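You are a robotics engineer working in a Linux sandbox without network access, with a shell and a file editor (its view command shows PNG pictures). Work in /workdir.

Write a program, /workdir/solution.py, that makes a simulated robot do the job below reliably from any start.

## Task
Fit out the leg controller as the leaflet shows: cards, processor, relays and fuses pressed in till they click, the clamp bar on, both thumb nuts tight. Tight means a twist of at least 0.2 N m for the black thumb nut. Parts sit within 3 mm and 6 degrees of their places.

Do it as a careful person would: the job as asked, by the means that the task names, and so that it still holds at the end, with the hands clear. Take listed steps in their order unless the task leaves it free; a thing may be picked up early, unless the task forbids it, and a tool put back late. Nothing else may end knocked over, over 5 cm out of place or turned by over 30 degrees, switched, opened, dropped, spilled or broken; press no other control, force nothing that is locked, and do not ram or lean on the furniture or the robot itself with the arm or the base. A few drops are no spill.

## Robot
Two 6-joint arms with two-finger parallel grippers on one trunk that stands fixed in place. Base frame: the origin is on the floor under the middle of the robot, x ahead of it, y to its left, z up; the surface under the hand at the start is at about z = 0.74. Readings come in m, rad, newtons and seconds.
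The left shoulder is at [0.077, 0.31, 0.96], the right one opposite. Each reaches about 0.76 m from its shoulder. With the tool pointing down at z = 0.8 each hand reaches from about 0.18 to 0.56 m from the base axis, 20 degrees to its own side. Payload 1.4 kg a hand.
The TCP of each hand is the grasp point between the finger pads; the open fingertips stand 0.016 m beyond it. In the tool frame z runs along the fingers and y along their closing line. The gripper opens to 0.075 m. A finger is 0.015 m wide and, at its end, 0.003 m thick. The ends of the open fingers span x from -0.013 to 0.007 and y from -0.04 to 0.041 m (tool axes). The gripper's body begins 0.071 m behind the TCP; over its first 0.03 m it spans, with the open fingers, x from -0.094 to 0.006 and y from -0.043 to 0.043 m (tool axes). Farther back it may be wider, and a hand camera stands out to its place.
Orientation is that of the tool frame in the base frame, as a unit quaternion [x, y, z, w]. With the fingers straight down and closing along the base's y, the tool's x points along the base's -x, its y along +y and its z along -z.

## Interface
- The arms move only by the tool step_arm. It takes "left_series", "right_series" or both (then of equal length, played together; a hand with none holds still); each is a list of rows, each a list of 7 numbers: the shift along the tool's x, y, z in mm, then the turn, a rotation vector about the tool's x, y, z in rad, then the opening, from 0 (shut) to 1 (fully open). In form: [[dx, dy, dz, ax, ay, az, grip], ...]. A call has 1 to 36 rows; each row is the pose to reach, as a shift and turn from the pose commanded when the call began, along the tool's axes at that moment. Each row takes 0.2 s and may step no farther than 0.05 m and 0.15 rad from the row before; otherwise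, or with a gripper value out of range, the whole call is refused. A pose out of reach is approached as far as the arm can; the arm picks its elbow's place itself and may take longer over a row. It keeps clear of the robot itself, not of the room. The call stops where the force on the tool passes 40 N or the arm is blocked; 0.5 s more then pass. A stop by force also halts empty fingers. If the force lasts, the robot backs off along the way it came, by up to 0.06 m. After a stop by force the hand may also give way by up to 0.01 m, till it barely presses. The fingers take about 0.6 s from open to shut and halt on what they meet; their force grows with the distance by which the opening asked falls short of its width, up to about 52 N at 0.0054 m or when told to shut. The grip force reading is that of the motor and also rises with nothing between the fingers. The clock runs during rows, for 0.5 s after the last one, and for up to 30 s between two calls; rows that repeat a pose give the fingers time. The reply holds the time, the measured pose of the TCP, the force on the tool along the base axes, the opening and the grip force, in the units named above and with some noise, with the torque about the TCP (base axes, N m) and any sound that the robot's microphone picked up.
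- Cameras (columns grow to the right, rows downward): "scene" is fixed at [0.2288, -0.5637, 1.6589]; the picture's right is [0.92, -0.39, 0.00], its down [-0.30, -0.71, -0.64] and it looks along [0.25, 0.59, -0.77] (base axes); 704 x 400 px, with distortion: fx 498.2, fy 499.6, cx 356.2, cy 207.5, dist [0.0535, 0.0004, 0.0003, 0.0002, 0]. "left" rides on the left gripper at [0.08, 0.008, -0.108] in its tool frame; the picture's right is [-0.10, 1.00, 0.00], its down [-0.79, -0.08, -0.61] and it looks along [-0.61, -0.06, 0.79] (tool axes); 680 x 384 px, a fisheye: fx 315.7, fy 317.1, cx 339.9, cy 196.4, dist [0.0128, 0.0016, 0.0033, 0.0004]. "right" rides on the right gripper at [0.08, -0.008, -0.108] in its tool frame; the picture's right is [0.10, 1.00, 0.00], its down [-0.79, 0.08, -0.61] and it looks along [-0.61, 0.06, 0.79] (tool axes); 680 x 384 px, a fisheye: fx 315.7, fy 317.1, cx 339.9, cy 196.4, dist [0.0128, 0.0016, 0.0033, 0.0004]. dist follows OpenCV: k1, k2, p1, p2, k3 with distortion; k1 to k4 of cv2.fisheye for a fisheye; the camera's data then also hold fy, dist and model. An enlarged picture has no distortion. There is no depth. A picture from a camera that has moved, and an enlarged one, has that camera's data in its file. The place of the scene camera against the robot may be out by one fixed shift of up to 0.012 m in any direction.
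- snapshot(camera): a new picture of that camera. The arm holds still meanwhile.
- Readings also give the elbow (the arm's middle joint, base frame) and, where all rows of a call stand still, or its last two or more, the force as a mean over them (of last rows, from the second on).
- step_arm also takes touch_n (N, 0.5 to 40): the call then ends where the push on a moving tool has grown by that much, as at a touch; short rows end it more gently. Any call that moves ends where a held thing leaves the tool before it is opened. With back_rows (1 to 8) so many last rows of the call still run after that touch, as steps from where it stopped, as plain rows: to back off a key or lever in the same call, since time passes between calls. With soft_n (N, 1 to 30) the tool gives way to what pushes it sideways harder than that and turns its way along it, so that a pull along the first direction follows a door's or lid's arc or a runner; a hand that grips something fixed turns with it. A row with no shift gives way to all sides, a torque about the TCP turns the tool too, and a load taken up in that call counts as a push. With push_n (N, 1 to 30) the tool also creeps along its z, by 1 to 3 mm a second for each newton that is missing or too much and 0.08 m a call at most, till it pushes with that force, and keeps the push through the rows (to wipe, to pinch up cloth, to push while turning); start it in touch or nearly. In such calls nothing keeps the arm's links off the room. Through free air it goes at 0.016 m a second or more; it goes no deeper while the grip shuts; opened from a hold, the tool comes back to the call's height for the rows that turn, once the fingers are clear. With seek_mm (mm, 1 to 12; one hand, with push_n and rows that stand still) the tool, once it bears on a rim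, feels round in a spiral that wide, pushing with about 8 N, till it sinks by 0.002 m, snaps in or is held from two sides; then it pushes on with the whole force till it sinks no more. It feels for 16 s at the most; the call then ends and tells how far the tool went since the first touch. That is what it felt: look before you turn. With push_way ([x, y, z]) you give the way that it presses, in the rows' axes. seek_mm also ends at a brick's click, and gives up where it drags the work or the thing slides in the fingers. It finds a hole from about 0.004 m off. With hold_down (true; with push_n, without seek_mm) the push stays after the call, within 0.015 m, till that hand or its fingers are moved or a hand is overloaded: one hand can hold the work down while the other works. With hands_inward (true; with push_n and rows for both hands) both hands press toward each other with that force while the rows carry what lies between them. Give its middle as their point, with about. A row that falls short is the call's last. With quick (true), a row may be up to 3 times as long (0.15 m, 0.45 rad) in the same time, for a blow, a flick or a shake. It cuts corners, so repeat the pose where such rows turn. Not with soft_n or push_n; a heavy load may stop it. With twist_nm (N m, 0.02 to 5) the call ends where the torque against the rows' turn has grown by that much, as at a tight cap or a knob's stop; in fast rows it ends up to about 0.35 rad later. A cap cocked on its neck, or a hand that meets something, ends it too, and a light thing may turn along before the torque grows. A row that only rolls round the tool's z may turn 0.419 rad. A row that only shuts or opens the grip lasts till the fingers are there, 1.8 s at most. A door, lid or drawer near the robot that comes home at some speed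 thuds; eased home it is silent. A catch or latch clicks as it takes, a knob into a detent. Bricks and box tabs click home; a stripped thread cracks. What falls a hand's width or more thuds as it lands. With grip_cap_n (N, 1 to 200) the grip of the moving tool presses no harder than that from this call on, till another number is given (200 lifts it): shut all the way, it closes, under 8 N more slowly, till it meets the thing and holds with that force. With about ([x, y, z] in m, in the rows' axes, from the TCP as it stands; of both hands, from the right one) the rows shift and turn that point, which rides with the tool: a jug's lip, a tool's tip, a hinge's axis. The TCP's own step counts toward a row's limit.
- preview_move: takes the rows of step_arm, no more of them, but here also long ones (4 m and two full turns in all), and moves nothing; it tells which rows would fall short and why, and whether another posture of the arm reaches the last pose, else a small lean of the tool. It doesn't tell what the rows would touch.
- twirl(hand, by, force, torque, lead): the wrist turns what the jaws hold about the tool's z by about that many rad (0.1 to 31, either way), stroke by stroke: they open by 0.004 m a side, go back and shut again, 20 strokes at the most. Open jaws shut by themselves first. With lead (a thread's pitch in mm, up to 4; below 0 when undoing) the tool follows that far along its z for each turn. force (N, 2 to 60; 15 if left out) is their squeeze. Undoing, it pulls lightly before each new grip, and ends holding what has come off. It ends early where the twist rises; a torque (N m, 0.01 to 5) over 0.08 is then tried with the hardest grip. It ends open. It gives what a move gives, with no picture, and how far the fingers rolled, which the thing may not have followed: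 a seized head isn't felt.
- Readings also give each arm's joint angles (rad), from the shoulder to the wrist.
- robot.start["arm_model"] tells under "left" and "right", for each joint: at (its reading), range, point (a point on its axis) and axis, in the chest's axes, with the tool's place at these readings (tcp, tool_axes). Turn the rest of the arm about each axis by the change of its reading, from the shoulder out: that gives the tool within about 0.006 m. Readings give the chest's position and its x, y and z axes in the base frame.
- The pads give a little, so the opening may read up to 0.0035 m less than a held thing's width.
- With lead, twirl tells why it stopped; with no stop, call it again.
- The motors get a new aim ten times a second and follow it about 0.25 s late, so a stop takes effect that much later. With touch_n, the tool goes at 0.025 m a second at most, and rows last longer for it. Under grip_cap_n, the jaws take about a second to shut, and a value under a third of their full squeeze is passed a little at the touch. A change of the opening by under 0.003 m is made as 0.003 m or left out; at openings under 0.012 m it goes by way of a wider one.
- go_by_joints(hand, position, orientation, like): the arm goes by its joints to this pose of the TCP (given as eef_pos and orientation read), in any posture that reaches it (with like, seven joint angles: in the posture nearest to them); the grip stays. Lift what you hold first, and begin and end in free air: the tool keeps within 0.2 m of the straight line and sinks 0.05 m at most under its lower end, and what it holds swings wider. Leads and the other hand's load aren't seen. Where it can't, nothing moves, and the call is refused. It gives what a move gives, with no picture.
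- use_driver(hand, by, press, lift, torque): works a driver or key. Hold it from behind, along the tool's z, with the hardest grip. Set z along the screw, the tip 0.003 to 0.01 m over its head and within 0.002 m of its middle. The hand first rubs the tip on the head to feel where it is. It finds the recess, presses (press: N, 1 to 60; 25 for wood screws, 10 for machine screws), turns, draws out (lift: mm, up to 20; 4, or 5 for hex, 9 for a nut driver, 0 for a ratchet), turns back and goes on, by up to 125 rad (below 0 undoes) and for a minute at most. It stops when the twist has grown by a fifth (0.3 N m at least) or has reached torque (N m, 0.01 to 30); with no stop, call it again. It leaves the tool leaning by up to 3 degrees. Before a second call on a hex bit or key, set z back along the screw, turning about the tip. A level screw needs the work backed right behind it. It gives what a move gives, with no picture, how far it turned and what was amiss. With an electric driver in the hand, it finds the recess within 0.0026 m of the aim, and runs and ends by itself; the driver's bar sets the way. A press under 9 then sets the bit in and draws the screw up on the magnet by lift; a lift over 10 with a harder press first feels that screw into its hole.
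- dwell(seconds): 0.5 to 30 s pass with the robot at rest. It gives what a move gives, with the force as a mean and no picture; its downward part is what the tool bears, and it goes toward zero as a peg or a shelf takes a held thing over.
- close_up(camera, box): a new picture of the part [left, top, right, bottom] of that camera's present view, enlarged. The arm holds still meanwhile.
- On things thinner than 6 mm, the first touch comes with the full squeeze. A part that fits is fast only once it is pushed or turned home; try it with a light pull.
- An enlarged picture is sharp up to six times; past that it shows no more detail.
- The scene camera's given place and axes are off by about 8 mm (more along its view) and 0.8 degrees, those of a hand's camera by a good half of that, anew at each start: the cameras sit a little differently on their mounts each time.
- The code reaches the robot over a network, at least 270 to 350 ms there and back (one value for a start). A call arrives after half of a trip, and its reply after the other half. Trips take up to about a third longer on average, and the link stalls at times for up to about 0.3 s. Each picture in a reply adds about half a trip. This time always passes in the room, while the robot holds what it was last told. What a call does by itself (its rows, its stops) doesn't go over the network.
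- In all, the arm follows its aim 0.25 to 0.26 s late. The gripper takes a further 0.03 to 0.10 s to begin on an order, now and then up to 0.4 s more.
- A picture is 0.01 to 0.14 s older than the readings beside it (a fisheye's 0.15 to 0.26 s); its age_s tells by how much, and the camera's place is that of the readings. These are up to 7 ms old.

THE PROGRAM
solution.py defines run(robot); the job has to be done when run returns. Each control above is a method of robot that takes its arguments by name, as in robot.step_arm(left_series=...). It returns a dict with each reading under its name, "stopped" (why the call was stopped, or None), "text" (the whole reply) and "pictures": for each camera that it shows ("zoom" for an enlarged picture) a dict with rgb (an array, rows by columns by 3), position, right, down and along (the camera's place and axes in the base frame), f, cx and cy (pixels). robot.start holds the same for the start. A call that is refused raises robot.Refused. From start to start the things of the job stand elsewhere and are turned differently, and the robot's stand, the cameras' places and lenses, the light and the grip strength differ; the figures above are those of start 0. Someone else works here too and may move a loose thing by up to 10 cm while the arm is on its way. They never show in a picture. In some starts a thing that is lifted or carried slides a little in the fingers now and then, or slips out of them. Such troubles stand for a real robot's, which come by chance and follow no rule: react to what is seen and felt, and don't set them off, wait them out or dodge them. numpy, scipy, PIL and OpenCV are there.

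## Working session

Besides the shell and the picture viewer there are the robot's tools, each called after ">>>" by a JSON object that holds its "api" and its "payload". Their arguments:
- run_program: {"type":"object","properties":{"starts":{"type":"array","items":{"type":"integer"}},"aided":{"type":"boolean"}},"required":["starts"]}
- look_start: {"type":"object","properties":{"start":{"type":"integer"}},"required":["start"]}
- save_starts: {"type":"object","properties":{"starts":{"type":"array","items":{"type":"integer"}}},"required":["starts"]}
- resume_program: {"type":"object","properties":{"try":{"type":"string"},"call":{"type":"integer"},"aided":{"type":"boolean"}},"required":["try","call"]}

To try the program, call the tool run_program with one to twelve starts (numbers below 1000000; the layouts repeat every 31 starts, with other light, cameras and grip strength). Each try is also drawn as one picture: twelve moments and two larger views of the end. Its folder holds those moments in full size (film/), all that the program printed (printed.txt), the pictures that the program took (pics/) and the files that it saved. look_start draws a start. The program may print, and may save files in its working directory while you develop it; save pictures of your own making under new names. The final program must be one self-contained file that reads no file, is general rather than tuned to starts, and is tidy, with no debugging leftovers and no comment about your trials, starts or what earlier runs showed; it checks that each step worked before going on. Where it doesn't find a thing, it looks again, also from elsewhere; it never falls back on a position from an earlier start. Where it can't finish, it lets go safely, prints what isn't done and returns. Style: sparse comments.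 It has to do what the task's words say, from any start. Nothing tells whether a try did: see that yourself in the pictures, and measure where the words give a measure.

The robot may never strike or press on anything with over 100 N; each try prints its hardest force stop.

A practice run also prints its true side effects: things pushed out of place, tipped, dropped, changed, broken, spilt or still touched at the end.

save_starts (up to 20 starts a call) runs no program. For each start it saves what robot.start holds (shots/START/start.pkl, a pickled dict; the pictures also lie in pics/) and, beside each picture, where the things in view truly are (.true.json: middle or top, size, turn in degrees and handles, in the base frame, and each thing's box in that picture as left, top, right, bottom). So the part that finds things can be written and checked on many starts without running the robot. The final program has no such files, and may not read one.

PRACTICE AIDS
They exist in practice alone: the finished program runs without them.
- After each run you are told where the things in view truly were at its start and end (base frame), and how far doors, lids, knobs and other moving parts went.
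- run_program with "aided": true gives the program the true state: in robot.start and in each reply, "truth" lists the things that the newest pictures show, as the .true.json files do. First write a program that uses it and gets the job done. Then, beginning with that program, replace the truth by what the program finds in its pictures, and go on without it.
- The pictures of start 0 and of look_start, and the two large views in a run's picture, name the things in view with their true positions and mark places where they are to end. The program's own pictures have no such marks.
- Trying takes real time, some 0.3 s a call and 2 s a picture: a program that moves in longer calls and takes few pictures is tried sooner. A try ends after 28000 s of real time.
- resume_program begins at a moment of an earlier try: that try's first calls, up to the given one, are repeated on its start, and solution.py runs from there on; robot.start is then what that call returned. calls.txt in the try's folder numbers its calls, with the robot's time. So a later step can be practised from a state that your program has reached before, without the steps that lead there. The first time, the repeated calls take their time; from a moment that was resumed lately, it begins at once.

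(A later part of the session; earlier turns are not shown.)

```bash
cd /workdir && cat src/30_vision.py src/35_search.py src/80_run.py
```

```text
# ---------------------------------------------------------------- pictures and pose fitting

def step(x, a, b):
    return np.clip((x - a) / (b - a), 0, 1)


def colour_table():
    """How well each of 32^3 white-balanced colours suits each material."""
    g = np.arange(32, dtype=np.float32) * 8 + 4
    rgb = np.stack(np.meshgrid(g, g, g, indexing='ij'), -1).reshape(1, -1, 3)
    h, s, v = cv2.cvtColor(rgb, cv2.COLOR_RGB2HSV)[0].T

    def hue(lo, hi, fade=8):
        return step(np.abs((h - (lo + hi) / 2 + 180) % 360 - 180), (hi - lo) / 2 + fade, (hi - lo) / 2)

    lit = step(v, 14, 30)
    dull = np.maximum(step(s, 0.5, 0.35), step(v, 45, 25))
    fits = dict(
        purple=hue(247, 305) * step(s, 0.18, 0.3) * lit,
        red=hue(340, 367, 6) * step(s, 0.35, 0.5) * lit,
        orange=hue(15, 30, 5) * step(s + 0.2 * step(h, 28, 21), 0.58, 0.72) * lit,
        yellow=hue(42, 60, 5) * step(s, 0.55, 0.7) * step(v, 40, 70),
        green=hue(105, 142) * step(s, 0.4, 0.55) * step(v, 25, 45),
        blue=hue(210, 234) * step(s, 0.38, 0.52) * lit,
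        gold=hue(28, 60) * step(s, 0.3, 0.5) * lit,
        metal=step(s, 0.6, 0.4),
        black=step(v, 115, 75) * dull,
        white=step(s, 0.35, 0.2) * step(v, 50, 100),
        cream=step(s, 0.4, 0.25) * step(v, 50, 100),
        pcb=hue(115, 170, 12) * step(s, 0.15, 0.35),
        mat=hue(95, 180, 20) * step(s, 0.05, 0.12) * step(s, 0.55, 0.4),
        grey=np.maximum(hue(185, 250, 20), step(s, 0.15, 0.05)) * step(s, 0.5, 0.36) * step(v, 30, 60),
        slot=step(v, 170, 100),
        brass=hue(25, 110, 15) * step(s, 0.3, 0.5),
        finger=step(v, 130, 90) * dull,
        dark=step(v, 120, 80) * dull)
    return np.array([fits[m] for m in MATERIALS] + [np.ones_like(v)], np.float32)


COLOURS = colour_table()
GLOSSY = np.isin(MATERIALS + [''], ['purple', 'red', 'orange', 'yellow', 'green', 'blue'])
DISTINCT = GLOSSY | np.isin(MATERIALS + [''], ['black', 'pcb', 'mat', 'finger'])


def colour_index(rgb):
    q = np.clip(rgb, 0, 255).astype(np.int32) >> 3
    return q[..., 0] << 10 | q[..., 1] << 5 | q[..., 2]


class View:
    """An undistorted picture with its camera's pose T; `screens` are things that ride with it."""

    def __init__(self, picture, T, gain=(1, 1, 1), screens=()):
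        self.rgb = picture['rgb']
        self.balance(gain)
        self.f, self.c = picture['f'], np.array([picture['cx'], picture['cy']])
        self.size = np.array(picture['rgb'].shape[1::-1])
        self.T, self.screens = T, list(screens)
        self.distance = max(T[2, 3] - TABLE, 130)

    def balance(self, gain):
        self.gain, self.levels, self.backdrops = np.float32(gain), [self.rgb], {}

    def level(self, k):
        while len(self.levels) <= k:
            self.levels.append(cv2.pyrDown(self.levels[-1]))
        return self.levels[k]

    def project(self, pts):
        v = (pts - self.T[:3, 3]) @ self.T[:3, :3]
        depth = np.maximum(v[..., 2], 1.0)
        return v[..., :2] / depth[..., None] * self.f + self.c, depth

    def rays(self, uv):
        xy = (uv - self.c) / self.f
        return xy @ self.T[:3, :2].T + self.T[:3, 2]

    def inside(self, uv, margin=0):
        return ((uv >= margin) & (uv <= self.size - 1 - margin)).all(-1)

    def sample(self, uv, k=0):
        m = (uv / 2 ** k).astype(np.float32)
        return cv2.remap(self.level(k), m[..., 0], m[..., 1], cv2.INTER_LINEAR,
                         borderMode=cv2.BORDER_REPLICATE) * self.gain

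    def backdrop(self, material, uv):
        """What a part has to stand out from: the brightness round a dark one, the board's green round a green one."""
        if material not in self.backdrops:
            small, scale = self.level(3), self.f / 8 / self.distance
            if material == 'dark':
                disc = cv2.getStructuringElement(cv2.MORPH_ELLIPSE, ((int(32 * scale) | 1) + 2,) * 2)
                around_it = cv2.morphologyEx(small.max(2), cv2.MORPH_CLOSE, disc, borderValue=255)
            else:
                board = COLOURS[MAT['pcb']][colour_index(small * self.gain)]
                share, total = [cv2.GaussianBlur(m, (0, 0), 25 * scale) for m in (board, board * np.ptp(small, axis=2))]
                around_it = total / (share + 1e-3) * step(share, 0.12, 0.25)
            self.backdrops[material] = np.float32(around_it)
        m = np.float32(uv / 8)
        return cv2.remap(self.backdrops[material], m[..., 0], m[..., 1], cv2.INTER_LINEAR,
                         borderMode=cv2.BORDER_REPLICATE) + 1

    def mask(self, material, uv, k=0):
        """How well the picture suits a material at these places."""
        rgb = self.sample(uv, k)
        fits = COLOURS[MAT[material]][colour_index(rgb)]
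        if material == 'dark':
            return fits * step((rgb / self.gain).max(-1) / self.backdrop(material, uv), 0.78, 0.6)
        if material == 'green':
            return fits * step(np.ptp(rgb / self.gain, axis=-1) / self.backdrop(material, uv), 1.1, 1.45)
        return fits

    def level_for(self, point, size):
        return int(np.clip(math.log2(max(size * self.f / norm(point - self.T[:3, 3]), 1)), 0, 3))

    def cast(self, things, uv):
        near = [(m, self.T @ T) for m, T in self.screens]
        return cast_all(list(things) + near, self.T[:3, 3], self.rays(uv))

    def glancing(self, model, T, uv, depth, solid):
        return model.glancing(apply(inv(T), self.T[:3, 3]), self.rays(uv) @ T[:3, :3], depth, solid)


class Outline:
    """Points on the visible edges of a posed model, with the material on either side."""

    def __init__(self, view, model, T, others=(), count=300, side=1.2):
        self.view = view
        facing = model.normals @ ((view.T[:3, 3] - T[:3, 3]) @ T[:3, :3]) > model.cores
        e = model.edges
        fa, fb = facing[e[:, 2]], facing[e[:, 3]]
        uv, depth = view.project(apply(T, model.verts))
        a, b = uv[e[:, 0]], uv[e[:, 1]]
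        length = np.linalg.norm(b - a, axis=1)
        shown = ((fa != fb) | (fa & fb & model.sharp)) & (length > 0.5) & (model.weight[model.owner] > 0)
        shown &= (np.minimum(depth[e[:, 0]], depth[e[:, 1]]) > 15)
        shown &= (np.maximum(a, b) > 0).all(1) & (np.minimum(a, b) < view.size).all(1)
        ends = np.cumsum(np.where(shown, np.minimum(length, view.size.max()), 0))
        at = np.arange(0.5, ends[-1], max(3.0, ends[-1] / (2 * count)))
        k = np.searchsorted(ends, at)
        t = 0.04 + 0.92 * (ends[k] - at) / np.minimum(length[k], view.size.max())
        pts = model.verts[e[k, 0]] * t[:, None] + model.verts[e[k, 1]] * (1 - t[:, None])
        p, z = view.project(apply(T, pts))
        keep = view.inside(p, 4)
        k, t, pts, p, z = k[keep], t[keep], pts[keep], p[keep], z[keep]
        own = model.owner[k]
        normal = ((b - a) / (length[:, None] + 1e-9))[k, ::-1] * [1, -1]
        middle = view.project(apply(T, (model.low + model.high) / 2))[0]
        normal *= np.where(((p - middle[own]) * normal).sum(1) < 0, -1, 1)[:, None]
        rim = model.soft[own] * view.f / z
        p = p + normal * rim[:, None]
        n = len(p)
        beside = np.vstack([p - side * normal, p + (side + 0.45 * rim[:, None]) * normal])
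        d, material, thing, solid = view.cast([(model, T)] + list(others), beside)
        slack = 0.5 + 2 * model.soft[own] + 4 * side * z / view.f
        crease = (fa & fb)[k]
        keep = (thing[:n] == 0) & (solid[:n] == own) & (d[n:] > z - slack)
        keep &= ~crease | ((thing[n:] == 0) & (solid[n:] == own))
        same = material[:n] == material[n:]
        keep &= ~(same & ~crease & (d[n:] < z + slack))
        self.edge, self.t, self.pts, self.normal, self.rim = k[keep], t[keep], pts[keep], normal[keep], rim[keep]
        self.inner, self.outer = material[:n][keep], material[n:][keep]
        sheen = 0.6 * view.glancing(model, T, beside, d, np.where((thing == 0) & GLOSSY[material], solid, -1))
        self.sheen = sheen.reshape(2, n, 1)[:, keep]
        self.weight = (model.weight[own] * np.where(same, 0.35, 1.0))[keep]

    def place(self, T):
        uv, depth = self.view.project(apply(T, self.pts))
        return uv + self.normal * self.rim[:, None], depth

    def search(self, T, k, reach):
        """Find the strongest fitting edges across each point, at pyramid level k."""
        uv = self.place(T)[0]
        s = np.arange(-reach - 3, reach + 4) * 2.0 ** k
        line = uv[:, None] + self.normal[:, None] * s[None, :, None]
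        across = self.normal[:, None, ::-1] * [1, -1] * 2.0 ** k
        c = sum(self.view.sample(line + across * a, k) for a in (-1.2, 0, 1.2)) / 3
        index = colour_index(c)
        inner = COLOURS[self.inner[:, None], index]
        outer = np.where(((self.outer == NOTHING) & DISTINCT[self.inner])[:, None], 1 - 0.9 * inner,
                         COLOURS[self.outer[:, None], index])
        inner, outer = np.maximum([inner, outer], self.sheen)
        d = c[:, 2:] - c[:, :-2]
        grey = d.mean(2, keepdims=True)
        g = np.sqrt(grey[..., 0] ** 2 + 2 * ((d - grey) ** 2).mean(2))
        dark = (self.outer == MAT['slot']) * 1.0 - (self.inner == MAT['slot'])
        mid, before, after = g[:, 2:-2], g[:, 1:-3], g[:, 3:-1]
        contrast = mid / (4 + 0.06 * c[:, 3:-3].mean(2))
        score = contrast ** 2 / (1 + contrast ** 2) * (mid >= before) * (mid > after)
        score *= dark[:, None] * grey[:, 2:-2, 0] <= 0
        score *= 0.03 + 0.97 * np.maximum(inner[:, 1:-5], inner[:, :-6] * 0.7)
        score *= 0.25 + 0.75 * np.maximum(outer[:, 5:-1], outer[:, 6:] * 0.7)
        shift = s[3:-3] + 2.0 ** k * 0.5 * (after - before) / np.maximum(2 * mid - before - after, 1e-6)
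        top = np.argsort(-score * (1 + 0.02 * np.log1p(contrast)), axis=1)[:, :3]
        rows = np.arange(len(uv))[:, None]
        self.score = score[rows, top]
        self.found = (uv * self.normal).sum(1)[:, None] + np.where(self.score > 0, shift[rows, top], 0)

    def match(self, T, sigma):
        """Each point's distance (px) to its likeliest edge, and how well that edge supports it."""
        uv, depth = self.place(T)
        r = self.found - (uv * self.normal).sum(1)[:, None]
        support = self.score * np.exp(-0.5 * (r / sigma) ** 2)
        best = support.argmax(1)
        rows = np.arange(len(r))
        return r[rows, best], support[rows, best], uv, depth

    def gradient(self, uv, depth):
        """Pixels along each normal per mm that the point moves."""
        view = self.view
        g = np.c_[self.normal, -((uv - view.c) / view.f * self.normal).sum(1)]
        return g @ view.T[:3, :3].T * (view.f / depth)[:, None]


class Fit:
    """A fitted pose; `info` is the information on a turn about `centre` and a shift."""

    def __init__(self, T, centre, views, quality=0.0, seen=0.0, info=np.zeros((6, 6))):
        self.T, self.centre, self.views, self.quality, self.seen, self.info = T, centre, views, quality, seen, info


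def stiffness(turn, shift):
    return np.diag(1 / np.r_[np.broadcast_to(turn, 3) * DEG, np.broadcast_to(shift, 3)] ** 2)


def fit_pose(model, T, views, others=(), error=3.0, held=stiffness(15, 15), count=250, finest=0, play=0.001):
    """Align a model with the edges in the views, from a pose that is off by up to `error` mm.

    The information matrix `held` draws it to that first pose. Each view may itself be off by about `play` mm.
    """
    start, views = T, [copy.copy(v) for v in views]
    scales = [v.f / v.project(apply(T, model.centre))[1] for v in views]
    ways = [np.c_[v.T[:3, :2], unit(apply(T, model.centre) - v.T[:3, 3])] for v in views]
    strayed = np.zeros(3 * len(views))
    plays = np.ravel([(play, play, 0.001 + model.rough * v.f / s) for v, s in zip(views, scales)])
    prior = np.diag(np.r_[np.zeros(6), plays ** -2])
    prior[:6, :6] = held
    while True:
        last = error * max(scales) <= 4.5 * 2 ** finest
        outlines = []
        for i, (view, s) in enumerate(zip(views, scales)):
            k = int(np.clip(round(math.log2(max(error * s, 1) / 5)), finest, 4))
            o = Outline(view, model, T, others, count if last else count * 2 // 3, 1.2 * 2 ** (0.7 * k))
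            if len(o.pts) >= 4:
                reach = int(np.clip(error * s / 2 ** k + 1, 3, 16))
                o.search(T, k, reach)
                outlines.append((o, k, reach, i))
        if not outlines:
            return Fit(T, apply(T, model.centre), views)
        for width in (0.6, 0.45, 0.3, 0.2, 0.2):
            centre = apply(T, model.centre)
            H, g = np.zeros(prior.shape), np.zeros(len(prior))
            for o, k, reach, i in outlines:
                r, support, uv, depth = o.match(T, max(0.8, width * reach) * 2 ** k)
                push = o.gradient(uv, depth)
                J = np.c_[np.cross(apply(T, o.pts) - centre, push), push, -push @ ways[i]]
                w = support * o.weight * min(1.0, 60 / len(r)) / (0.5 * 2 ** k) ** 2
                some = np.r_[:6, 6 + 3 * i:9 + 3 * i]
                H[np.ix_(some, some)] += J.T @ (J * w[:, None])
                g[some] += J.T @ (r * w)
            away = np.r_[rotvec(start[:3, :3] @ T[:3, :3].T), apply(start, model.centre) - centre, -strayed]
            d = np.linalg.solve(H + prior, g + prior @ away)
            T = shifted(turned(T, d[:3], centre), d[3:6])
            strayed += d[6:]
            for view, way, shift in zip(views, ways, d[6:].reshape(-1, 3)):
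                view.T = shifted(view.T, way @ shift)
        if last:
            break
        error *= 0.5
    good = sum((o.match(T, 1.2 * 2 ** k)[1] * o.weight).sum() for o, k, _, _ in outlines)
    seen = sum(o.weight.sum() for o, _, _, _ in outlines)
    info = H[:6, :6] - H[:6, 6:] @ np.linalg.solve((H + prior)[6:, 6:], H[6:, :6])
    return Fit(T, apply(T, model.centre), views, good / seen, seen, info)


def best_fit(model, starts, views, others=(), error=3.0, count=250, **options):
    """Try each starting pose coarsely, then finish the most promising ones."""
    rough = [fit_pose(model, T, views, others, error, count=count // 2, finest=1, **options) for T in starts]
    rough.sort(key=lambda fit: -fit.quality)
    kept = []
    for fit in rough:
        if len(kept) < 3 and fit.quality > 0.75 * rough[0].quality and all(
                norm(fit.centre - k.centre) > 1 or angle(fit.T[:3, :3], k.T[:3, :3]) > 2 * DEG for k in kept):
            kept.append(fit)
    fine = [fit_pose(model, fit.T, fit.views, others, 1 + error / 8, count=count, **options)
            for fit in kept or rough[:1]]
    return max(fine, key=lambda fit: fit.quality)


def around(T, view, step):
    """The pose T and its neighbours a step to each side, as the view has them."""
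    steps = [np.zeros(3)] + [s * step * view.T[:3, k] for k in range(3) for s in (-1, 1)]
    return [shifted(T, d) for d in steps]
# ---------------------------------------------------------------- recognising a part

GRID, CELL, STAND_OFF = 36, 2.1, 260.0
_templates = {}


def templates(model, colours):
    """The model's colour masks, and rings round them, as seen from all sides."""
    if model not in _templates:
        g = (np.arange(GRID) - (GRID - 1) / 2) * model.radius / 32 * CELL / STAND_OFF
        rays = np.c_[np.tile(g, GRID), np.repeat(g, GRID), np.ones(GRID * GRID)]
        frames, masks, rings, middles = [], [], [], []
        for i in range(260):
            z, a = 1 - (2 * i + 1) / 260, i * 2.399963
            R = frame([math.sqrt(1 - z * z) * math.cos(a), math.sqrt(1 - z * z) * math.sin(a), z],
                      np.array([0.31, 0.95, 0.02]))
            solid = model.cast(model.centre - STAND_OFF * R[:, 2], rays @ R.T)[1]
            seen = np.where(solid < 0, NOTHING, model.material[solid]).reshape(GRID, GRID)
            layers = [np.float32(seen == MAT[c]) for c in colours]
            whole = cv2.dilate(np.float32(seen != NOTHING), np.ones((7, 7), np.uint8))
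            frames.append(R)
            masks.append([cv2.GaussianBlur(m, (3, 3), 0.6).ravel() for m in layers])
            rings.append(cv2.GaussianBlur(whole - layers[0], (3, 3), 0.6).ravel())
            middles.append(layers[0].sum())
        _templates[model] = np.array(frames), np.array(masks), np.array(rings), np.array(middles)
    return _templates[model]


def guesses(model, colours, view, point, others=(), reach=6.0, keep=10):
    """Rough poses near `point` whose coloured areas best match the picture."""
    frames, masks, rings, areas = templates(model, colours)
    cell = model.radius / 32 * CELL
    eye = view.T[:3, 3]
    R = frame(point - eye, view.T[:3, 1])
    size = int(GRID * 1.42 + 2 * reach / cell) + 2
    g = (np.arange(2 * size) - (2 * size - 1) / 2) * cell / 2
    spots = point + g[None, :, None] * R[:, 0] + g[:, None, None] * R[:, 1]
    uv = view.project(spots)[0]
    level = view.level_for(point, cell / 2)
    open_ = view.inside(uv)
    layers = [cv2.resize(view.mask(c, uv, level) * open_, (size, size), interpolation=cv2.INTER_AREA) for c in colours]
    depth = view.cast(others, uv[::2, ::2].reshape(-1, 2))[0].reshape(size, size)
    hidden = (depth < view.project(point)[1] - 4) | ~open_[::2, ::2]
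    stack = np.dstack(layers + [np.maximum(layers[0], np.float32(1 - 0.7 * hidden))])
    steps = np.arange(-round(reach / 3), round(reach / 3) + 1) * 3.0
    placings = [(a, x, y) for a in np.arange(24) * 15 * DEG for x in steps for y in steps
                if math.hypot(x, y) <= reach + 1]
    patches = []
    for a, x, y in placings:
        A = np.array([[math.cos(a), -math.sin(a)], [math.sin(a), math.cos(a)]])
        at = (size - 1) / 2 + np.array([x, y]) / cell - A @ np.full(2, (GRID - 1) / 2)
        patches.append(cv2.warpAffine(stack, np.c_[A, at], (GRID, GRID),
                                      flags=cv2.INTER_LINEAR | cv2.WARP_INVERSE_MAP))
    patches = np.ascontiguousarray(np.array(patches).reshape(len(placings), GRID * GRID, -1).transpose(2, 1, 0))
    hit = masks[:, 0] @ patches[0]
    total = masks[:, 0] @ patches[-1] + rings @ patches[0] + 0.05 * areas.max()
    for k in range(1, len(colours)):
        hit += 0.5 * masks[:, k] @ patches[k]
        total += 0.5 * masks[:, k] @ patches[-1]
    score = hit / total
    out = []
    for flat in np.argsort(-score, axis=None)[:1500]:
        i, j = divmod(flat, len(placings))
        a, x, y = placings[j]
        centre = point + x * R[:, 0] + y * R[:, 1]
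        Q = R @ rot(EZ * a) @ frames[i].T
        if all(angle(Q, T[:3, :3]) > 28 * DEG or norm(apply(T, model.centre) - centre) > 10 for T in out):
            out.append(pose(Q, centre - Q @ model.centre))
            if len(out) == keep:
                break
    return out


def overlap(model, T, colour, view, others=()):
    """How well the model's coloured area covers that colour in the picture, and that area in mm^2."""
    centre = apply(T, model.centre)
    uv, depth = view.project(centre)
    half = (model.radius + 2) * view.f / depth
    g = np.linspace(-half, half, 40)
    spots = uv + np.stack(np.meshgrid(g, g), -1)
    fits = view.mask(colour, spots)
    far, material, thing, solid = view.cast([(model, T)] + list(others), spots.reshape(-1, 2))
    sheen = view.glancing(model, T, spots.reshape(-1, 2), far, np.where((thing == 0) & GLOSSY[material], solid, -1))
    fits = np.maximum(fits, 0.6 * sheen.reshape(40, 40))
    material, thing, open_ = material.reshape(40, 40), thing.reshape(40, 40), view.inside(spots)
    mine = (thing == 0) & (material == MAT[colour]) & open_
    ring = cv2.dilate(np.uint8(thing == 0), np.ones((7, 7), np.uint8)) > 0
    ring &= open_ & ~mine & ((thing <= 0) | (material != MAT[colour]))
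    area = mine.sum() * (2 * (model.radius + 2) / 39) ** 2
    return float(fits[mine].sum() / (mine.sum() + fits[ring].sum() + 1)), area


class Ground:
    """A view laid out on a level plane."""

    def __init__(self, view, low, high, height, pitch):
        self.view, self.low, self.height, self.pitch = view, np.array(low, float), height, pitch
        axes = [np.arange(a, b, pitch) for a, b in zip(low, high)]
        spots = np.stack(np.meshgrid(*axes, [height], indexing='ij'), -1)[:, :, 0]
        self.uv, depth = view.project(spots)
        self.level = view.level_for(np.append(view.T[:2, 3], TABLE), pitch)
        self.open = np.float32(view.inside(self.uv) & (depth < 650))
        for model, T in view.screens:
            self.open *= 1 - self.cover(model, view.T @ T, 3)

    def point(self, index):
        return np.append(self.low + self.pitch * np.array(index), self.height)

    def cover(self, model, T, margin, materials=None):
        """Where the model's solids, or those of certain materials, stand before the plane."""
        eye, out = self.view.T[:3, 3], np.zeros(self.open.shape, np.uint8)
        for solid in model.solids:
            if materials is None or MATERIALS[solid.material] in materials:
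                rays = apply(T, solid.verts) - eye
                rays[:, 2] = np.minimum(rays[:, 2], -0.1 * np.linalg.norm(rays, axis=1))
                at = (eye + rays * (self.height - eye[2]) / rays[:, 2:])[:, :2] - self.low
                cv2.fillConvexPoly(out, cv2.convexHull(np.int32(at[:, ::-1] / self.pitch * 8)), 1, shift=3)
        return cv2.dilate(out, np.ones((3, 3), np.uint8), iterations=max(1, round(margin / self.pitch)))

    def mask(self, colour):
        return self.view.mask(colour, self.uv, self.level) * self.open


def flat_guesses(model, colour, grounds, base, keep):
    """Rough poses of a large thing that lies flat at the height `base`, by where its colour shows."""
    pitch = grounds[0].pitch
    evidence = np.float32(sum(g.mask(colour) - 0.35 * g.open for g in grounds) / (sum(g.open for g in grounds) + 0.1))
    half = int(model.radius / pitch) + 5
    g = np.arange(-half, half + 1) * pitch
    spots = np.stack(np.meshgrid(g, g, [0.0], indexing='ij'), -1).reshape(-1, 3)
    solid = model.cast(EZ * 5000, (spots - EZ * 5000) / 5000)[1].reshape(len(g), -1)
    own = (solid >= 0) & (model.material[solid] == MAT[colour])
    shape = np.float32(2 * own - cv2.dilate(np.uint8(solid >= 0), np.ones((7, 7), np.uint8)))
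    found = []
    for a in range(0, 360, 6):
        turn = cv2.getRotationMatrix2D((half, half), a, 1)
        score = cv2.filter2D(evidence, -1, cv2.warpAffine(shape, turn, shape.shape), borderType=cv2.BORDER_CONSTANT)
        at = np.unravel_index(score.argmax(), score.shape)
        found.append((score[at] / own.sum(), pose(rot(EZ * a * DEG), np.append(grounds[0].point(at)[:2], base))))
    out = []
    for score, T in sorted(found, key=lambda f: -f[0]):
        if score > 0.12 and all(angle(T[:3, :3], S[:3, :3]) > 20 * DEG for S in out):
            out.append(T)
    return out[:keep]
def run(robot):
    fitter = Fitter(robot)
    left = [kind for kind in KINDS for _ in kind.seats]
    if fitter.persist(fitter.ready) and fitter.persist(fitter.survey):
        fitter.persist(fitter.slide_chassis)
        while left and fitter.persist(fitter.fit, left[0]):
            left.pop(0)
    fitter.persist(fitter.clear_away)
    print('Not done: ' + ', '.join(kind.name for kind in left) if left else 'The leg controller is fitted out.')
```

```bash
cd /workdir && cat src/40_arm.py src/45_space.py
```

```text
# ---------------------------------------------------------------- the arms

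HANDS = ('left', 'right')
SIDE = {'left': 1, 'right': -1}
DOWN = np.diag([-1.0, 1.0, -1.0])
FULL_GAP = 75.0
BASE_PLAY = 0.15 * DEG
JOINT_STIFFNESS = np.array([80, 80, 80, 10, 10, 10]) * 1000.0    # N mm / rad


class Trouble(Exception):
    """A step did not work as meant."""


class Awkward(Trouble):
    """A part cannot be fitted as it is held."""


class Lost(Trouble):
    """A part is no longer at `point`."""

    def __init__(self, text, point=None):
        super().__init__(text)
        self.point = point


def camera_pose(picture):
    u, _, v = np.linalg.svd(np.column_stack([picture['right'], picture['down'], picture['along']]))
    return pose(u @ v, np.array(picture['position']) * 1000)


def tool_pose(reply, hand):
    return pose(Rotation.from_quat(reply[hand + '_orientation']).as_matrix(),
                np.array(reply[hand + '_eef_pos']) * 1000)


class Estimate:
    """A Kalman filter over both arms' errors and the places of the things that lie flat on the table.

    Per arm: joint offsets, a shift of the whole arm, a shift of the tool, and the joints' passing play.
    """
    OFFSET, SHIFT, TOOL, PLAY = slice(0, 6), slice(6, 9), slice(9, 12), slice(12, 18)
    PLAY_SD = np.array([0.1, 0.15, 0.25, 0.25, 0.15, 0.12]) * DEG
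    BEND_SD = np.r_[np.array([0.05, 0.1, 0.1, 0.2, 0.15, 0.1]) * DEG, 1.0, 1.0, 1.2]
    MARKS = (CHASSIS, CARD_BOARD, FUSE_BOARD)

    def __init__(self):
        arm = np.r_[np.array([1, 1.2, 1.2, 3, 2, 4]) * DEG, 10, 10, 5, 1, 0.5, 1, self.PLAY_SD]
        self.x = np.zeros(45)
        self.P = np.diag(np.r_[arm, arm, np.ones(9)] ** 2)
        self.found = {}
        self.touched = False

    @staticmethod
    def of_arm(hand):
        return 18 * HANDS.index(hand) + np.arange(18)

    def of_mark(self, model):
        return 36 + 3 * self.MARKS.index(model) + np.arange(3)

    def place(self, model):
        turn, x, y = self.x[self.of_mark(model)]
        return pose(rot(EZ * turn), [x, y, TABLE])

    def add(self, model, T):
        i = self.of_mark(model)
        self.x[i] = yaw_of(T), T[0, 3], T[1, 3]
        self.fix(model)
        self.P[i, i] = (10 * DEG) ** 2, 40 ** 2, 40 ** 2
        self.found[model] = True

    def loosen(self, model, shift, turn):
        i = self.of_mark(model)
        self.P[i, i] += np.array([turn * DEG, shift, shift]) ** 2

    def touch(self):
        """Work on the chassis may have shifted it."""
        self.touched = True
        self.loosen(CHASSIS, 0.5, 0.15)

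    def slide(self, shift):
        self.touched = True
        self.x[self.of_mark(CHASSIS)[1:]] += shift
        self.loosen(CHASSIS, 5, 3)

    def fix(self, model):
        i = self.of_mark(model)
        self.P[i], self.P[:, i] = 0, 0

    def moved(self, hand, change):
        """After a move the joints' play is partly new, and the arm bends a little otherwise."""
        i = self.of_arm(hand)[:self.SHIFT.stop]
        self.P[i, i] += self.BEND_SD ** 2 * min(np.abs(change).max(), 1.0)
        i = self.of_arm(hand)[self.PLAY]
        keep = np.exp(-(np.abs(change) + 0.002) / 0.03)
        self.x[i] *= keep
        self.P[i] *= keep[:, None]
        self.P[:, i] *= keep
        self.P[i, i] += self.PLAY_SD ** 2 * (1 - keep ** 2)

    def jacobian(self, model, hand, q, at):
        """How a mark seems to turn about `at` and to shift, for each error, as that hand's camera sees it."""
        T, points, axes = fk(hand, q)
        J = np.zeros((6, len(self.x)))
        arm, (turn, x, y) = self.of_arm(hand), self.of_mark(model)
        J[:, arm[self.OFFSET]] = J[:, arm[self.PLAY]] = -np.vstack([axes.T, np.cross(axes, at - points).T])
        J[3:, arm[self.SHIFT]], J[3:, arm[self.TOOL]] = -np.eye(3), -T[:3, :3]
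        J[2, turn], J[3:, turn] = 1, np.cross(EZ, at - self.place(model)[:3, 3])
        J[3, x] = J[4, y] = 1
        return J

    def update(self, J, error, noise):
        S = J @ self.P @ J.T + noise
        K = self.P @ J.T @ np.linalg.inv(S)
        self.x += K @ error
        self.P -= K @ S @ K.T
        self.P = (self.P + self.P.T) / 2


class Arm:
    def __init__(self, robot, hand, estimate):
        self.robot, self.hand, self.estimate = robot, hand, estimate
        self.reading = self.aim = tool_pose(robot.start, hand)
        self.q = ik(hand, self.reading)[0]
        self.slack = 0.0
        self.mount = self.given_mount = inv(self.reading) @ camera_pose(robot.start['pictures'][hand])
        self.take(robot.start)
        self.opening = FULL_GAP
        self.heard = ''
        self.gain = np.ones(3)
        self.settled = self.adrift = False
        self.part = None

    def take(self, reply):
        self.gap = reply[self.hand + '_finger_gap'] * 1000
        self.angles = reply[self.hand + '_joint angles']
        self.force = np.array(reply.get(self.hand + '_mean force', reply[self.hand + '_contact_force']))
        self.twist = reply[self.hand + '_wrist_torque'][2]
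        self.note(tool_pose(reply, self.hand))

    def note(self, reading):
        q = ik(self.hand, reading)[0]
        self.slack = float(np.clip(self.slack - (q[0] - self.q[0]), -BASE_PLAY, BASE_PLAY))
        self.reading, self.q = reading, q

    def joint_error(self):
        x = self.estimate.x[self.estimate.of_arm(self.hand)]
        return x[Estimate.OFFSET] + x[Estimate.PLAY] + [self.slack, 0, 0, 0, 0, 0]

    def pose_at(self, q):
        """Where the tool truly is at these joint readings."""
        x = self.estimate.x[self.estimate.of_arm(self.hand)]
        T = fk(self.hand, q + self.joint_error())[0]
        return shifted(T, x[Estimate.SHIFT] + T[:3, :3] @ x[Estimate.TOOL])

    @property
    def pose(self):
        return self.pose_at(self.q)

    def joints(self, poses):
        """The joint readings that put the tool truly at these poses, and their margins."""
        x = self.estimate.x[self.estimate.of_arm(self.hand)]
        R, p = poses[:, :3, :3], poses[:, :3, 3]
        q, margin = ik_many(self.hand, R, p - x[Estimate.SHIFT] - R @ x[Estimate.TOOL], self.joint_error())
        return q, margin

    def joints_at(self, T):
        q, margin = self.joints(T[None])
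        return q[0], float(margin[0])

    def command(self, T):
        return fk(self.hand, self.joints_at(T)[0])[0]

    def rows(self, aims):
        back = inv(self.aim)
        grip = float(np.clip(self.opening / FULL_GAP, 0, 1))
        return [[*map(float, np.r_[(back @ T)[:3, 3], rotvec((back @ T)[:3, :3])]), grip] for T in aims]

    def after(self, reply, aim):
        """Take in the reply to a move; gives why it was stopped, if it was."""
        before = self.q
        self.take(reply)
        self.heard += str(reply.get('heard') or '')
        stopped = reply['stopped'] or ('stopped short' if 'hand out of reach' in reply['text'] else None)
        self.aim = self.reading if stopped else aim
        if stopped:
            self.adrift = 'is now the measured one' not in stopped
        self.estimate.moved(self.hand, self.q - before)
        DEBUG and (stopped or reply.get('heard')) and print('      !', stopped, reply.get('heard'))
        return stopped

    def send(self, aims, **options):
        return self.after(self.robot.step_arm(**{self.hand + '_series': self.rows(aims)}, **options), aims[-1])

    def allows(self, aims):
        return 'fall short' not in self.robot.preview_move(**{self.hand + '_series': self.rows(aims)})['text']

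    def play(self, aims, **options):
        """Run through commanded poses, in as many calls as it takes."""
        for i in range(0, len(aims), 36):
            stopped = self.send(aims[i:i + 36], **options)
            if stopped:
                raise Trouble(f'the {self.hand} arm was {stopped}')

    def straight(self, goal, pace, start=None):
        start = self.aim if start is None else start
        n = int(max(norm(goal[:3, 3] - start[:3, 3]) / pace, angle(goal[:3, :3], start[:3, :3]) / min(0.12, pace / 60)))
        return [between(start, goal, (i + 1) / (n + 1)) for i in range(n + 1)]

    @property
    def empty(self):
        return self.gap < 2.5

    @property
    def lead(self):
        return self.aim[:3, 3] - self.reading[:3, 3]

    def glide(self, T, stride, pace, within=1.0, tries=2):
        """Go to the true pose T in strides, each of which makes up for sag and friction; False if held up."""
        start, last, free = self.pose, self.q, None
        n = int(norm(T[:3, 3] - start[:3, 3]) / stride) + 1
        for k in range(1, n + tries + 1):
            q = self.joints_at(between(start, T, min(k / n, 1)))[0]
            goal = fk(self.hand, ik(self.hand, self.aim)[0] + q - last + 0.75 * (last - self.q))[0]
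            self.play(self.straight(goal, pace if k < n else pace / 2) + [goal])
            last, free = q, self.lead if free is None else free
            DEBUG > 1 and print('        glide', k, n, (self.pose[:3, 3] - between(start, T, min(k / n, 1))[:3, 3]).round(1), self.lead.round(1))
            if norm(self.lead - free) > 10:
                return False
            if k >= n and norm(self.pose[:3, 3] - T[:3, 3]) < within:
                break
        return True

    def feel(self, force, width):
        """Bear down and feel round for a hole; the command, which creeps meanwhile, is then set anew."""
        self.send([self.aim] * 2, push_n=force, seek_mm=width, push_way=[float(c) for c in -self.aim[2, :3]])
        self.aim = self.reading
        self.anchor()

    def pressing(self, T, force, at):
        """The command with which the tool, held at T, pushes down on the point `at` with that force."""
        q, force = self.joints_at(T)[0], -force * EZ
        torques = jacobian(self.hand, q).T @ np.r_[force, np.cross(at - T[:3, 3], force)]
        return fk(self.hand, q + torques / JOINT_STIFFNESS)[0]

    def push(self, T, force, at):
        goal = self.pressing(T, force, at)
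        self.play(self.straight(goal, 6) + [goal] * 2)

    def thrust(self, T, force, at):
        """Press down hard and ease off again in one call: the arm bends too far to be left so."""
        start, goal = self.aim, self.pressing(T, force, at)
        pace = max(9, norm(goal[:3, 3] - start[:3, 3]) / 16)
        return not self.send(self.straight(goal, pace) + [goal] * 4 + self.straight(start, 25, goal))

    def tow(self, T, shift, force, at, lead=40):
        """Lead the tool on from the pose T against whatever drags at it, pushing down; gives how far it has gone."""
        ahead = gone = np.zeros(3)
        while norm(shift - gone) > 4 and norm(ahead - gone) < lead and norm(ahead) < norm(shift) + lead:
            self.push(shifted(T, ahead), force, at + ahead)
            gone = (self.pose[:3, 3] - T[:3, 3]) * [1, 1, 0]
            ahead = ahead + unit(shift - gone) * min(norm(shift - gone), 15)
            DEBUG and print('      gone', gone.round(1), self.force, fmt(inv(T) @ self.pose))
        self.relax()
        return gone

    def relax(self):
        self.play(self.straight(self.reading, 8) + [self.reading])

    def anchor(self):
        """Give the present aim as an absolute pose, where the robot may have changed the command by itself."""
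        position, orientation = self.aim[:3, 3] / 1000, Rotation.from_matrix(self.aim[:3, :3]).as_quat()
        try:
            reply = self.robot.go_by_joints(hand=self.hand, position=position.tolist(),
                                            orientation=orientation.tolist(), like=self.angles)
            self.adrift = False
            self.after(reply, self.aim)
        except self.robot.Refused:
            self.adrift = True
        DEBUG and print('      anchored', self.lead.round(1), round(angle(self.aim[:3, :3], self.reading[:3, :3]) / DEG, 1))

    def sweep(self, goals, hold=0):
        """Move joint by joint through the given joint readings, slowing down at the end."""
        if self.adrift:
            self.anchor()
        way = [ik(self.hand, self.aim)[0]]
        for goal in goals:
            way += list(np.linspace(way[-1], goal, int(np.abs(goal - way[-1]).max() / 0.008) + 2)[1:])
        aims, last, pace = [fk(self.hand, way[-1])[0]], way[-1], 0.12
        for q in way[-2:0:-1]:
            T = fk(self.hand, q)[0]
            elbow = abs(q[2] - last[2]) / np.interp(q[2], [0.6, 1.1], [0.03, 0.15])
            if max(norm(T[:3, 3] - aims[-1][:3, 3]) / 34, angle(T[:3, :3], aims[-1][:3, :3]) / 0.115, elbow) > pace:
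                aims.append(T)
                last, pace = q, min(1.0, pace * 1.8)
        self.play(aims[::-1] + aims[:1] * hold)
        if self.adrift or norm(self.lead) > 14:
            self.anchor()

    def grip(self, opening, cap=200):
        self.opening = min(opening, FULL_GAP)
        self.play([self.aim], grip_cap_n=cap)

    def screens(self):
        return [(gripper_model(round(self.gap * 2) / 2), inv(self.mount))]

    def look(self, point=None, radius=None):
        """An enlarged picture of what lies within `radius` of a point, or of all that the camera can give."""
        uv, half = np.array([340.0, 194.0]), 190
        if point is not None:
            v = apply(inv(self.pose @ self.mount), point)
            uv += 316 * math.atan2(math.hypot(v[0], v[1]), v[2]) * unit(v[:2])
            half = int(np.clip(316 * math.atan2(radius, norm(v)), 57, 190))
        u, v = np.clip(uv, half, [680 - half, 384 - half])
        reply = self.robot.close_up(camera=self.hand, box=[int(c) for c in (u - half, v - half, u + half, v + half)])
        self.heard += str(reply.get('heard') or '')
        picture = reply['pictures']['zoom']
        self.given = camera_pose(picture)
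        self.note(self.given @ inv(self.given_mount))
        view = View(picture, self.pose @ self.mount, self.gain, self.screens())
        view.arm, view.q = self, self.q
        if point is not None:
            view.distance = min(view.distance, norm(point - view.T[:3, 3]))
        return view

    def calibrate(self):
        """Find where the camera truly sits by looking at the open fingers."""
        self.opening = FULL_GAP
        self.play([self.aim] * 6)
        reading = self.reading
        view = self.look()
        self.given_mount = inv(reading) @ self.given
        self.note(reading)
        view.T, view.screens = self.mount, []
        fit = fit_pose(gripper_model(round(self.gap, 1)), np.eye(4), [view], error=14, held=stiffness(0.5, 6), count=500)
        if fit.quality > 0.5:
            self.mount = inv(fit.T) @ self.mount
        return fit.quality > 0.5

    def correct(self, model, fit, view, pull=None):
        """Take a fit of a mark into the estimate; `pull` is the information that drew the fit to its known place."""
        known = self.estimate.place(model)
        centre = apply(known, model.centre)
        J = self.estimate.jacobian(model, self.hand, view.q + self.joint_error(), centre)
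        noise = np.linalg.inv(fit.info + stiffness(30, 300))
        off = np.r_[rotvec(fit.T[:3, :3] @ known[:3, :3].T), fit.centre - centre]
        if pull is not None:
            off += noise @ pull @ off
        floor = stiffness(0.03, 0.05) if model is CHASSIS else stiffness(0.3, 0.4)
        self.estimate.update(J, off, noise + np.linalg.inv(floor))
        view.T = self.pose_at(view.q) @ self.mount

    def locate(self, model, view, others=()):
        """Correct the estimate, and the view's pose, by a mark as the view shows it."""
        known = self.estimate.place(model)
        centre = apply(known, model.centre)
        J = self.estimate.jacobian(model, self.hand, view.q + self.joint_error(), centre)
        doubt = J @ self.estimate.P @ J.T
        error = 3 * math.sqrt(np.trace(doubt[3:, 3:]) / 2 + np.trace(doubt[:3, :3]) * 50 ** 2)
        held = np.linalg.inv(doubt * 4)
        fit = fit_pose(model, known, [view], others, np.clip(error, 2.5, 16), held=held, count=500)
        if model is CHASSIS and fit.quality < 0.45 and fit.seen > 100 and self.estimate.touched:
            starts = [shifted(known, [x, y, 0]) for x in (-14, -7, 0, 7, 14) for y in (-14, -7, 0, 7, 14)]
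            pushed = best_fit(model, starts, [view], others, 6, held=stiffness([0.4, 0.4, 3], [6, 6, 1.5]), count=400)
            DEBUG and print('      pushed?', round(fit.quality, 2), round(pushed.quality, 2), (pushed.centre - centre).round(1))
            slight = norm(pushed.centre - centre) < 10 and abs(pushed.centre[2] - centre[2]) < 3
            if pushed.quality > max(fit.quality + 0.1, 0.33 if slight else 0.42) and pushed.seen > 100:
                self.estimate.loosen(model, 12, 3)
                self.correct(model, pushed, view)
                return pushed
        if fit.quality > (0.28 if model is CHASSIS else 0.4) and fit.seen > 50:
            self.correct(model, fit, view, held)
        return fit
# ---------------------------------------------------------------- room to move

def hand_points():
    """Points on the fingers' ends and on the rest of the hand; the last column is the finger (-1, 1) or 0."""
    zs, swept, thick = np.array(FINGER[::-1]).T
    ends, rest = [], []
    for z in (16, 13, 10, 6, 2, -3, -9, -15, -22, -30, -38, -46, -56):
        edge, out = np.interp(z, zs, swept), np.interp(z, zs, thick)
        across = np.linspace(edge, FINGER_EDGE, int((FINGER_EDGE - edge) / (4 if z > 0 else 8 if z > -25 else 14)) + 2)
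        (ends if z > -25 else rest).extend((x, s * y, z, s) for x in across for y in (0, out) for s in (-1, 1))
    rest += [(x, y, z, 0) for x in np.linspace(-94, 6, 8) for y in np.linspace(-48, 48, 8) for z in (-66, -80)
             if z == -66 or x in (-94, 6) or abs(y) == 48]
    rest += [(-44 + 32 * math.cos(a), 32 * math.sin(a), z, 0) for a in np.arange(8) * math.pi / 4
             for z in range(-95, -215, -22)]
    rest += [(x, y, z, 0) for x in (64, 80, 98) for y in (-22, 0, 22) for z in (-92, -112, -132)]
    rest += [(x, y, -130, 0) for x in (0, 16, 32, 48) for y in (-14, 14)]
    return np.array(ends), np.array(rest)


FINGER_POINTS, BODY_POINTS = hand_points()
HAND_POINTS = np.vstack([FINGER_POINTS[::3], BODY_POINTS])
TIP_POINTS = FINGER_POINTS[FINGER_POINTS[:, 2] == TIP_Z]
FOREARM_ROOM = 175.0


def hand_at(poses, gaps, points):
    sideways = np.reshape(gaps, (-1, 1, 1)) / 2 * points[None, :, 3:] * poses[:, None, :3, 1]
    return spread(poses, points[:, :3]) + sideways


def swept_edge(z):
    return np.minimum(0.92 * z - 20.2, 1.85 * z + 13.5)


def hand_distance(pts, gap, spare=0.0):
    """How far points in the tool's frame are from the fingers, which may open by `spare` a side, and from the rest."""
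    x, y, z = pts[..., 0], np.abs(pts[..., 1]), pts[..., 2]
    most = functools.partial(functools.reduce, np.maximum)
    out = y - gap / 2
    thick = np.minimum(np.maximum(5.55 - 0.183 * z, 3.5 - 0.41 * z), 22.8)
    finger = most([z - TIP_Z, x - FINGER_EDGE, 0.73 * (swept_edge(z) - x), pad_relief(z) - out,
                   0.95 * (out - thick - spare), -56 - z])
    palm = most([np.abs(x + 44) - 50, y - np.maximum(48, gap / 2 + 23), np.abs(z + 67) - 13])
    wrist = most([np.hypot(x + 44, y) - 32, np.abs(z + 150) - 70])
    camera = most([np.abs(x - 80) - 18, y - 22, np.abs(z + 113) - 21])
    stalk = most([np.abs(x - 21) - 41, y - 14, np.abs(z + 130) - 16])
    return finger, functools.reduce(np.minimum, [palm, wrist, camera, stalk])


def hands_apart(A, gap_a, B, gaps_b, spare=4.0):
    """The play between a hand at A and each of the hands at B; their bodies count as larger than they are."""
    gaps_b = np.broadcast_to(gaps_b, len(B))
    play = np.full(len(B), -1.0)
    i = np.arange(len(B))
    to_a = np.float32(inv(A) @ B)
    for points, margin in ((BODY_POINTS[::5], 7), (FINGER_POINTS, 0), (BODY_POINTS, 7)):
        found = np.full(len(i), np.inf)
        for poses, gap, other in ((to_a[i], gaps_b[i], gap_a), (np.linalg.inv(to_a[i]), gap_a, gaps_b[i, None])):
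            outer = np.abs(points[:, 1]) > 0
            wide = np.float32(points + np.outer(outer * points[:, 3] * spare, [0, 1, 0, 0]))
            finger, body = hand_distance(hand_at(poses, np.float32(gap), wide), np.float32(other), spare)
            found = np.minimum(found, np.minimum(finger - margin / 2, body - 7).min(1, initial=np.inf))
        play[i] = np.where(play[i] < 0, found, np.minimum(play[i], found))
        i = i[found > 0]
    return play


def arm_links(hand, qs):
    """Points along the forearm and the wrist, for each set of joint angles."""
    base, shoulder, elbow, wrist = qs.T[:4, :, None]
    radial = np.cos(base) * EX + np.sin(base) * EY
    pts = [ARM_BASE[hand] + SHOULDER * radial]
    for length, a, n in ((UPPER, shoulder, 1), (FORE, shoulder + elbow - ELBOW_BEND, 5),
                         (WRIST, shoulder + elbow + wrist, 2)):
        pts += list(np.linspace(pts[-1], pts[-1] + length * (radial * np.sin(a) + EZ * np.cos(a)), n + 1)[1:])
    return np.stack(pts[1:], 1)


def nearness(a, b):
    return np.linalg.norm(a[:, :, None] - b[:, None], axis=3).min((1, 2))


def arms_apart(links, hands, other_links, other_hands):
    """The play between two forearms, and between each of them and the other's hand; all are given as points."""
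    plays = [nearness(links, other_links) - FOREARM_ROOM]
    for arm, hand in ((links, other_hands), (other_links, hands)):
        plays += [nearness(arm[:, :6], hand) - 100, nearness(arm[:, 6:], hand) - 50]
    return np.min(plays, axis=0)


class Heights:
    """For every spot of the table, the top of whatever lies within each of several distances."""
    CORNER, SIZE = np.array([150, -780]), np.array([750, 1560])
    RADII = np.array([0, 1, 2, 3, 5, 8, 14])

    def __init__(self, things):
        top = np.full(self.SIZE, TABLE, np.float32)
        for model, T in things:
            wire = apply(T, model.wire(1.0))
            (x0, y0), (x1, y1) = np.floor(wire[:, :2].min(0)), np.ceil(wire[:, :2].max(0))
            spots = np.stack(np.meshgrid(np.arange(x0, x1), np.arange(y0, y1), [TABLE]), -1).reshape(-1, 3)
            eye = np.array([(x0 + x1) / 2, (y0 + y1) / 2, TABLE + 20000])
            depth = model.cast(apply(inv(T), eye), (spots - eye) @ T[:3, :3] / 20000)[0]
            spots[:, 2] = np.maximum(eye[2] - depth, TABLE)
            pts = np.vstack([wire, spots])
            np.maximum.at(top.reshape(-1), self.cells(pts), np.float32(pts[:, 2]))
        self.tops = [top.reshape(-1)]
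        for r in range(1, self.RADII[-1] + 1):
            top = cv2.dilate(top, cv2.getStructuringElement(cv2.MORPH_CROSS if r % 2 else cv2.MORPH_RECT, (3, 3)))
            if r in self.RADII:
                self.tops.append(top.reshape(-1))

    def cells(self, pts):
        ij = np.clip((pts[..., :2] - self.CORNER + 0.5).astype(np.int32), 0, self.SIZE - 1)
        return ij[..., 0] * self.SIZE[1] + ij[..., 1]

    def above(self, pts, within=0):
        """How high each point is over all that lies within that distance of it."""
        return pts[..., 2] - self.tops[int(np.searchsorted(self.RADII, within))][self.cells(pts)]

    def sideways(self, pts):
        """For each set of points, how far it could shift sideways without touching; -1 if it touches already."""
        cells, z = self.cells(pts), pts[..., 2]
        free = sum((top[cells] < z).all(-1) for top in self.tops[:5])
        return np.r_[-1, self.RADII][free]

    def room(self, poses, gaps):
        """The sideways play of the fingers at each tool pose; -1 where they would touch."""
        gaps = np.broadcast_to(gaps, len(poses))
        play = np.full(len(poses), -1)
        i = np.flatnonzero(self.above(hand_at(poses, gaps, TIP_POINTS)).min(1) > 0.4)
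        play[i] = self.sideways(hand_at(poses[i], gaps[i], FINGER_POINTS))
        return play

    def crowding(self, poses, gaps):
        """What it costs that the rest of the hand comes near things at each tool pose; inf where it is too near."""
        pts = hand_at(poses, gaps, BODY_POINTS)
        near, far = BODY_POINTS[:, 2] > -60, BODY_POINTS[:, 2] < -85
        free = np.minimum((self.above(pts, 8) + 5 * near - 6 * far).min(1), self.above(pts[:, far], 14).min(1) - 4)
        return np.where(free > 8, 2.5 * np.maximum(1 - (free - 8) / 22, 0) ** 2, np.inf)

    def settled(self, model, T):
        """The pose T raised or lowered till the model rests on what is under it."""
        wire = model.wire(2.0)
        pts = apply(T, wire)
        afloat = self.above(pts).min()
        beside = [self.above(pts[wire[:, 2] >= 0] + d) for d in 3 * np.array([EX, -EX, EY, -EY])]
        sunk = -min(np.max(beside, axis=0).min(), pts[:, 2].min() - TABLE)
        return shifted(T, EZ * (sunk if 0 < sunk < 6 else -afloat if 0 < afloat < 8 else 0))

    def in_sight(self, eyes, target):
        steps = np.linspace(14, 110, 17)[:, None]
        return (self.above(target + unit(eyes - target)[:, None] * steps) > 0).all(1)


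def vantage(arm, heights, target, distance, seen_from=(), raised=17 * DEG):
    """Joint readings from which the hand's camera sees the target well, and not as the earlier views did."""
    grid = np.array([(0.0, 0.0)] + [(t * DEG, a * 22.5 * DEG) for t in (14, 27, 40, 52) for a in range(16)])
    tilt, azimuth = grid.T
    back = np.c_[np.sin(tilt) * np.cos(azimuth), np.sin(tilt) * np.sin(azimuth), np.cos(tilt)]
    aside = frame([0, -math.sin(raised), math.cos(raised)], EY).T
    rolls = np.array([rot(EZ * a * 15 * DEG) @ aside for a in range(24)])
    R = (np.array([frame(-b, np.array([0.31, 0.95, 0])) for b in back])[:, None] @ rolls).reshape(-1, 3, 3)
    back, tilt = np.repeat(back, 24, axis=0), np.repeat(tilt, 24)
    for far in distance * np.array([1, 1.3, 1.7, 2.2]):
        eyes = target + far * back
        poses = poses_of(R, eyes) @ inv(arm.mount)
        q, margin = arm.joints(poses)
        i = np.flatnonzero((margin > 0.08) & (poses[:, 0, 3] > 230) & (poses[:, 2, 2] < -0.3))
        i = i[heights.above(hand_at(poses[i], FULL_GAP, HAND_POINTS), 14).min(1) > 25]
        if len(i):
            cost = 0.25 * np.abs(q[i] - arm.q).sum(1) + 2 * tilt[i] ** 2 + 0.2 * np.abs(q[i, 4:]).sum(1)
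            cost += 3 * ~heights.in_sight(eyes[i], target) + 3 * np.maximum(0.25 - margin[i], 0)
            for eye in seen_from:
                cost += 6 * np.maximum(0.65 - np.arccos(np.clip(back[i] @ unit(eye - target), -1, 1)), 0)
            return q[i[cost.argmin()]], cost.min() + 4 * (far / distance - 1)
    return None, np.inf
```

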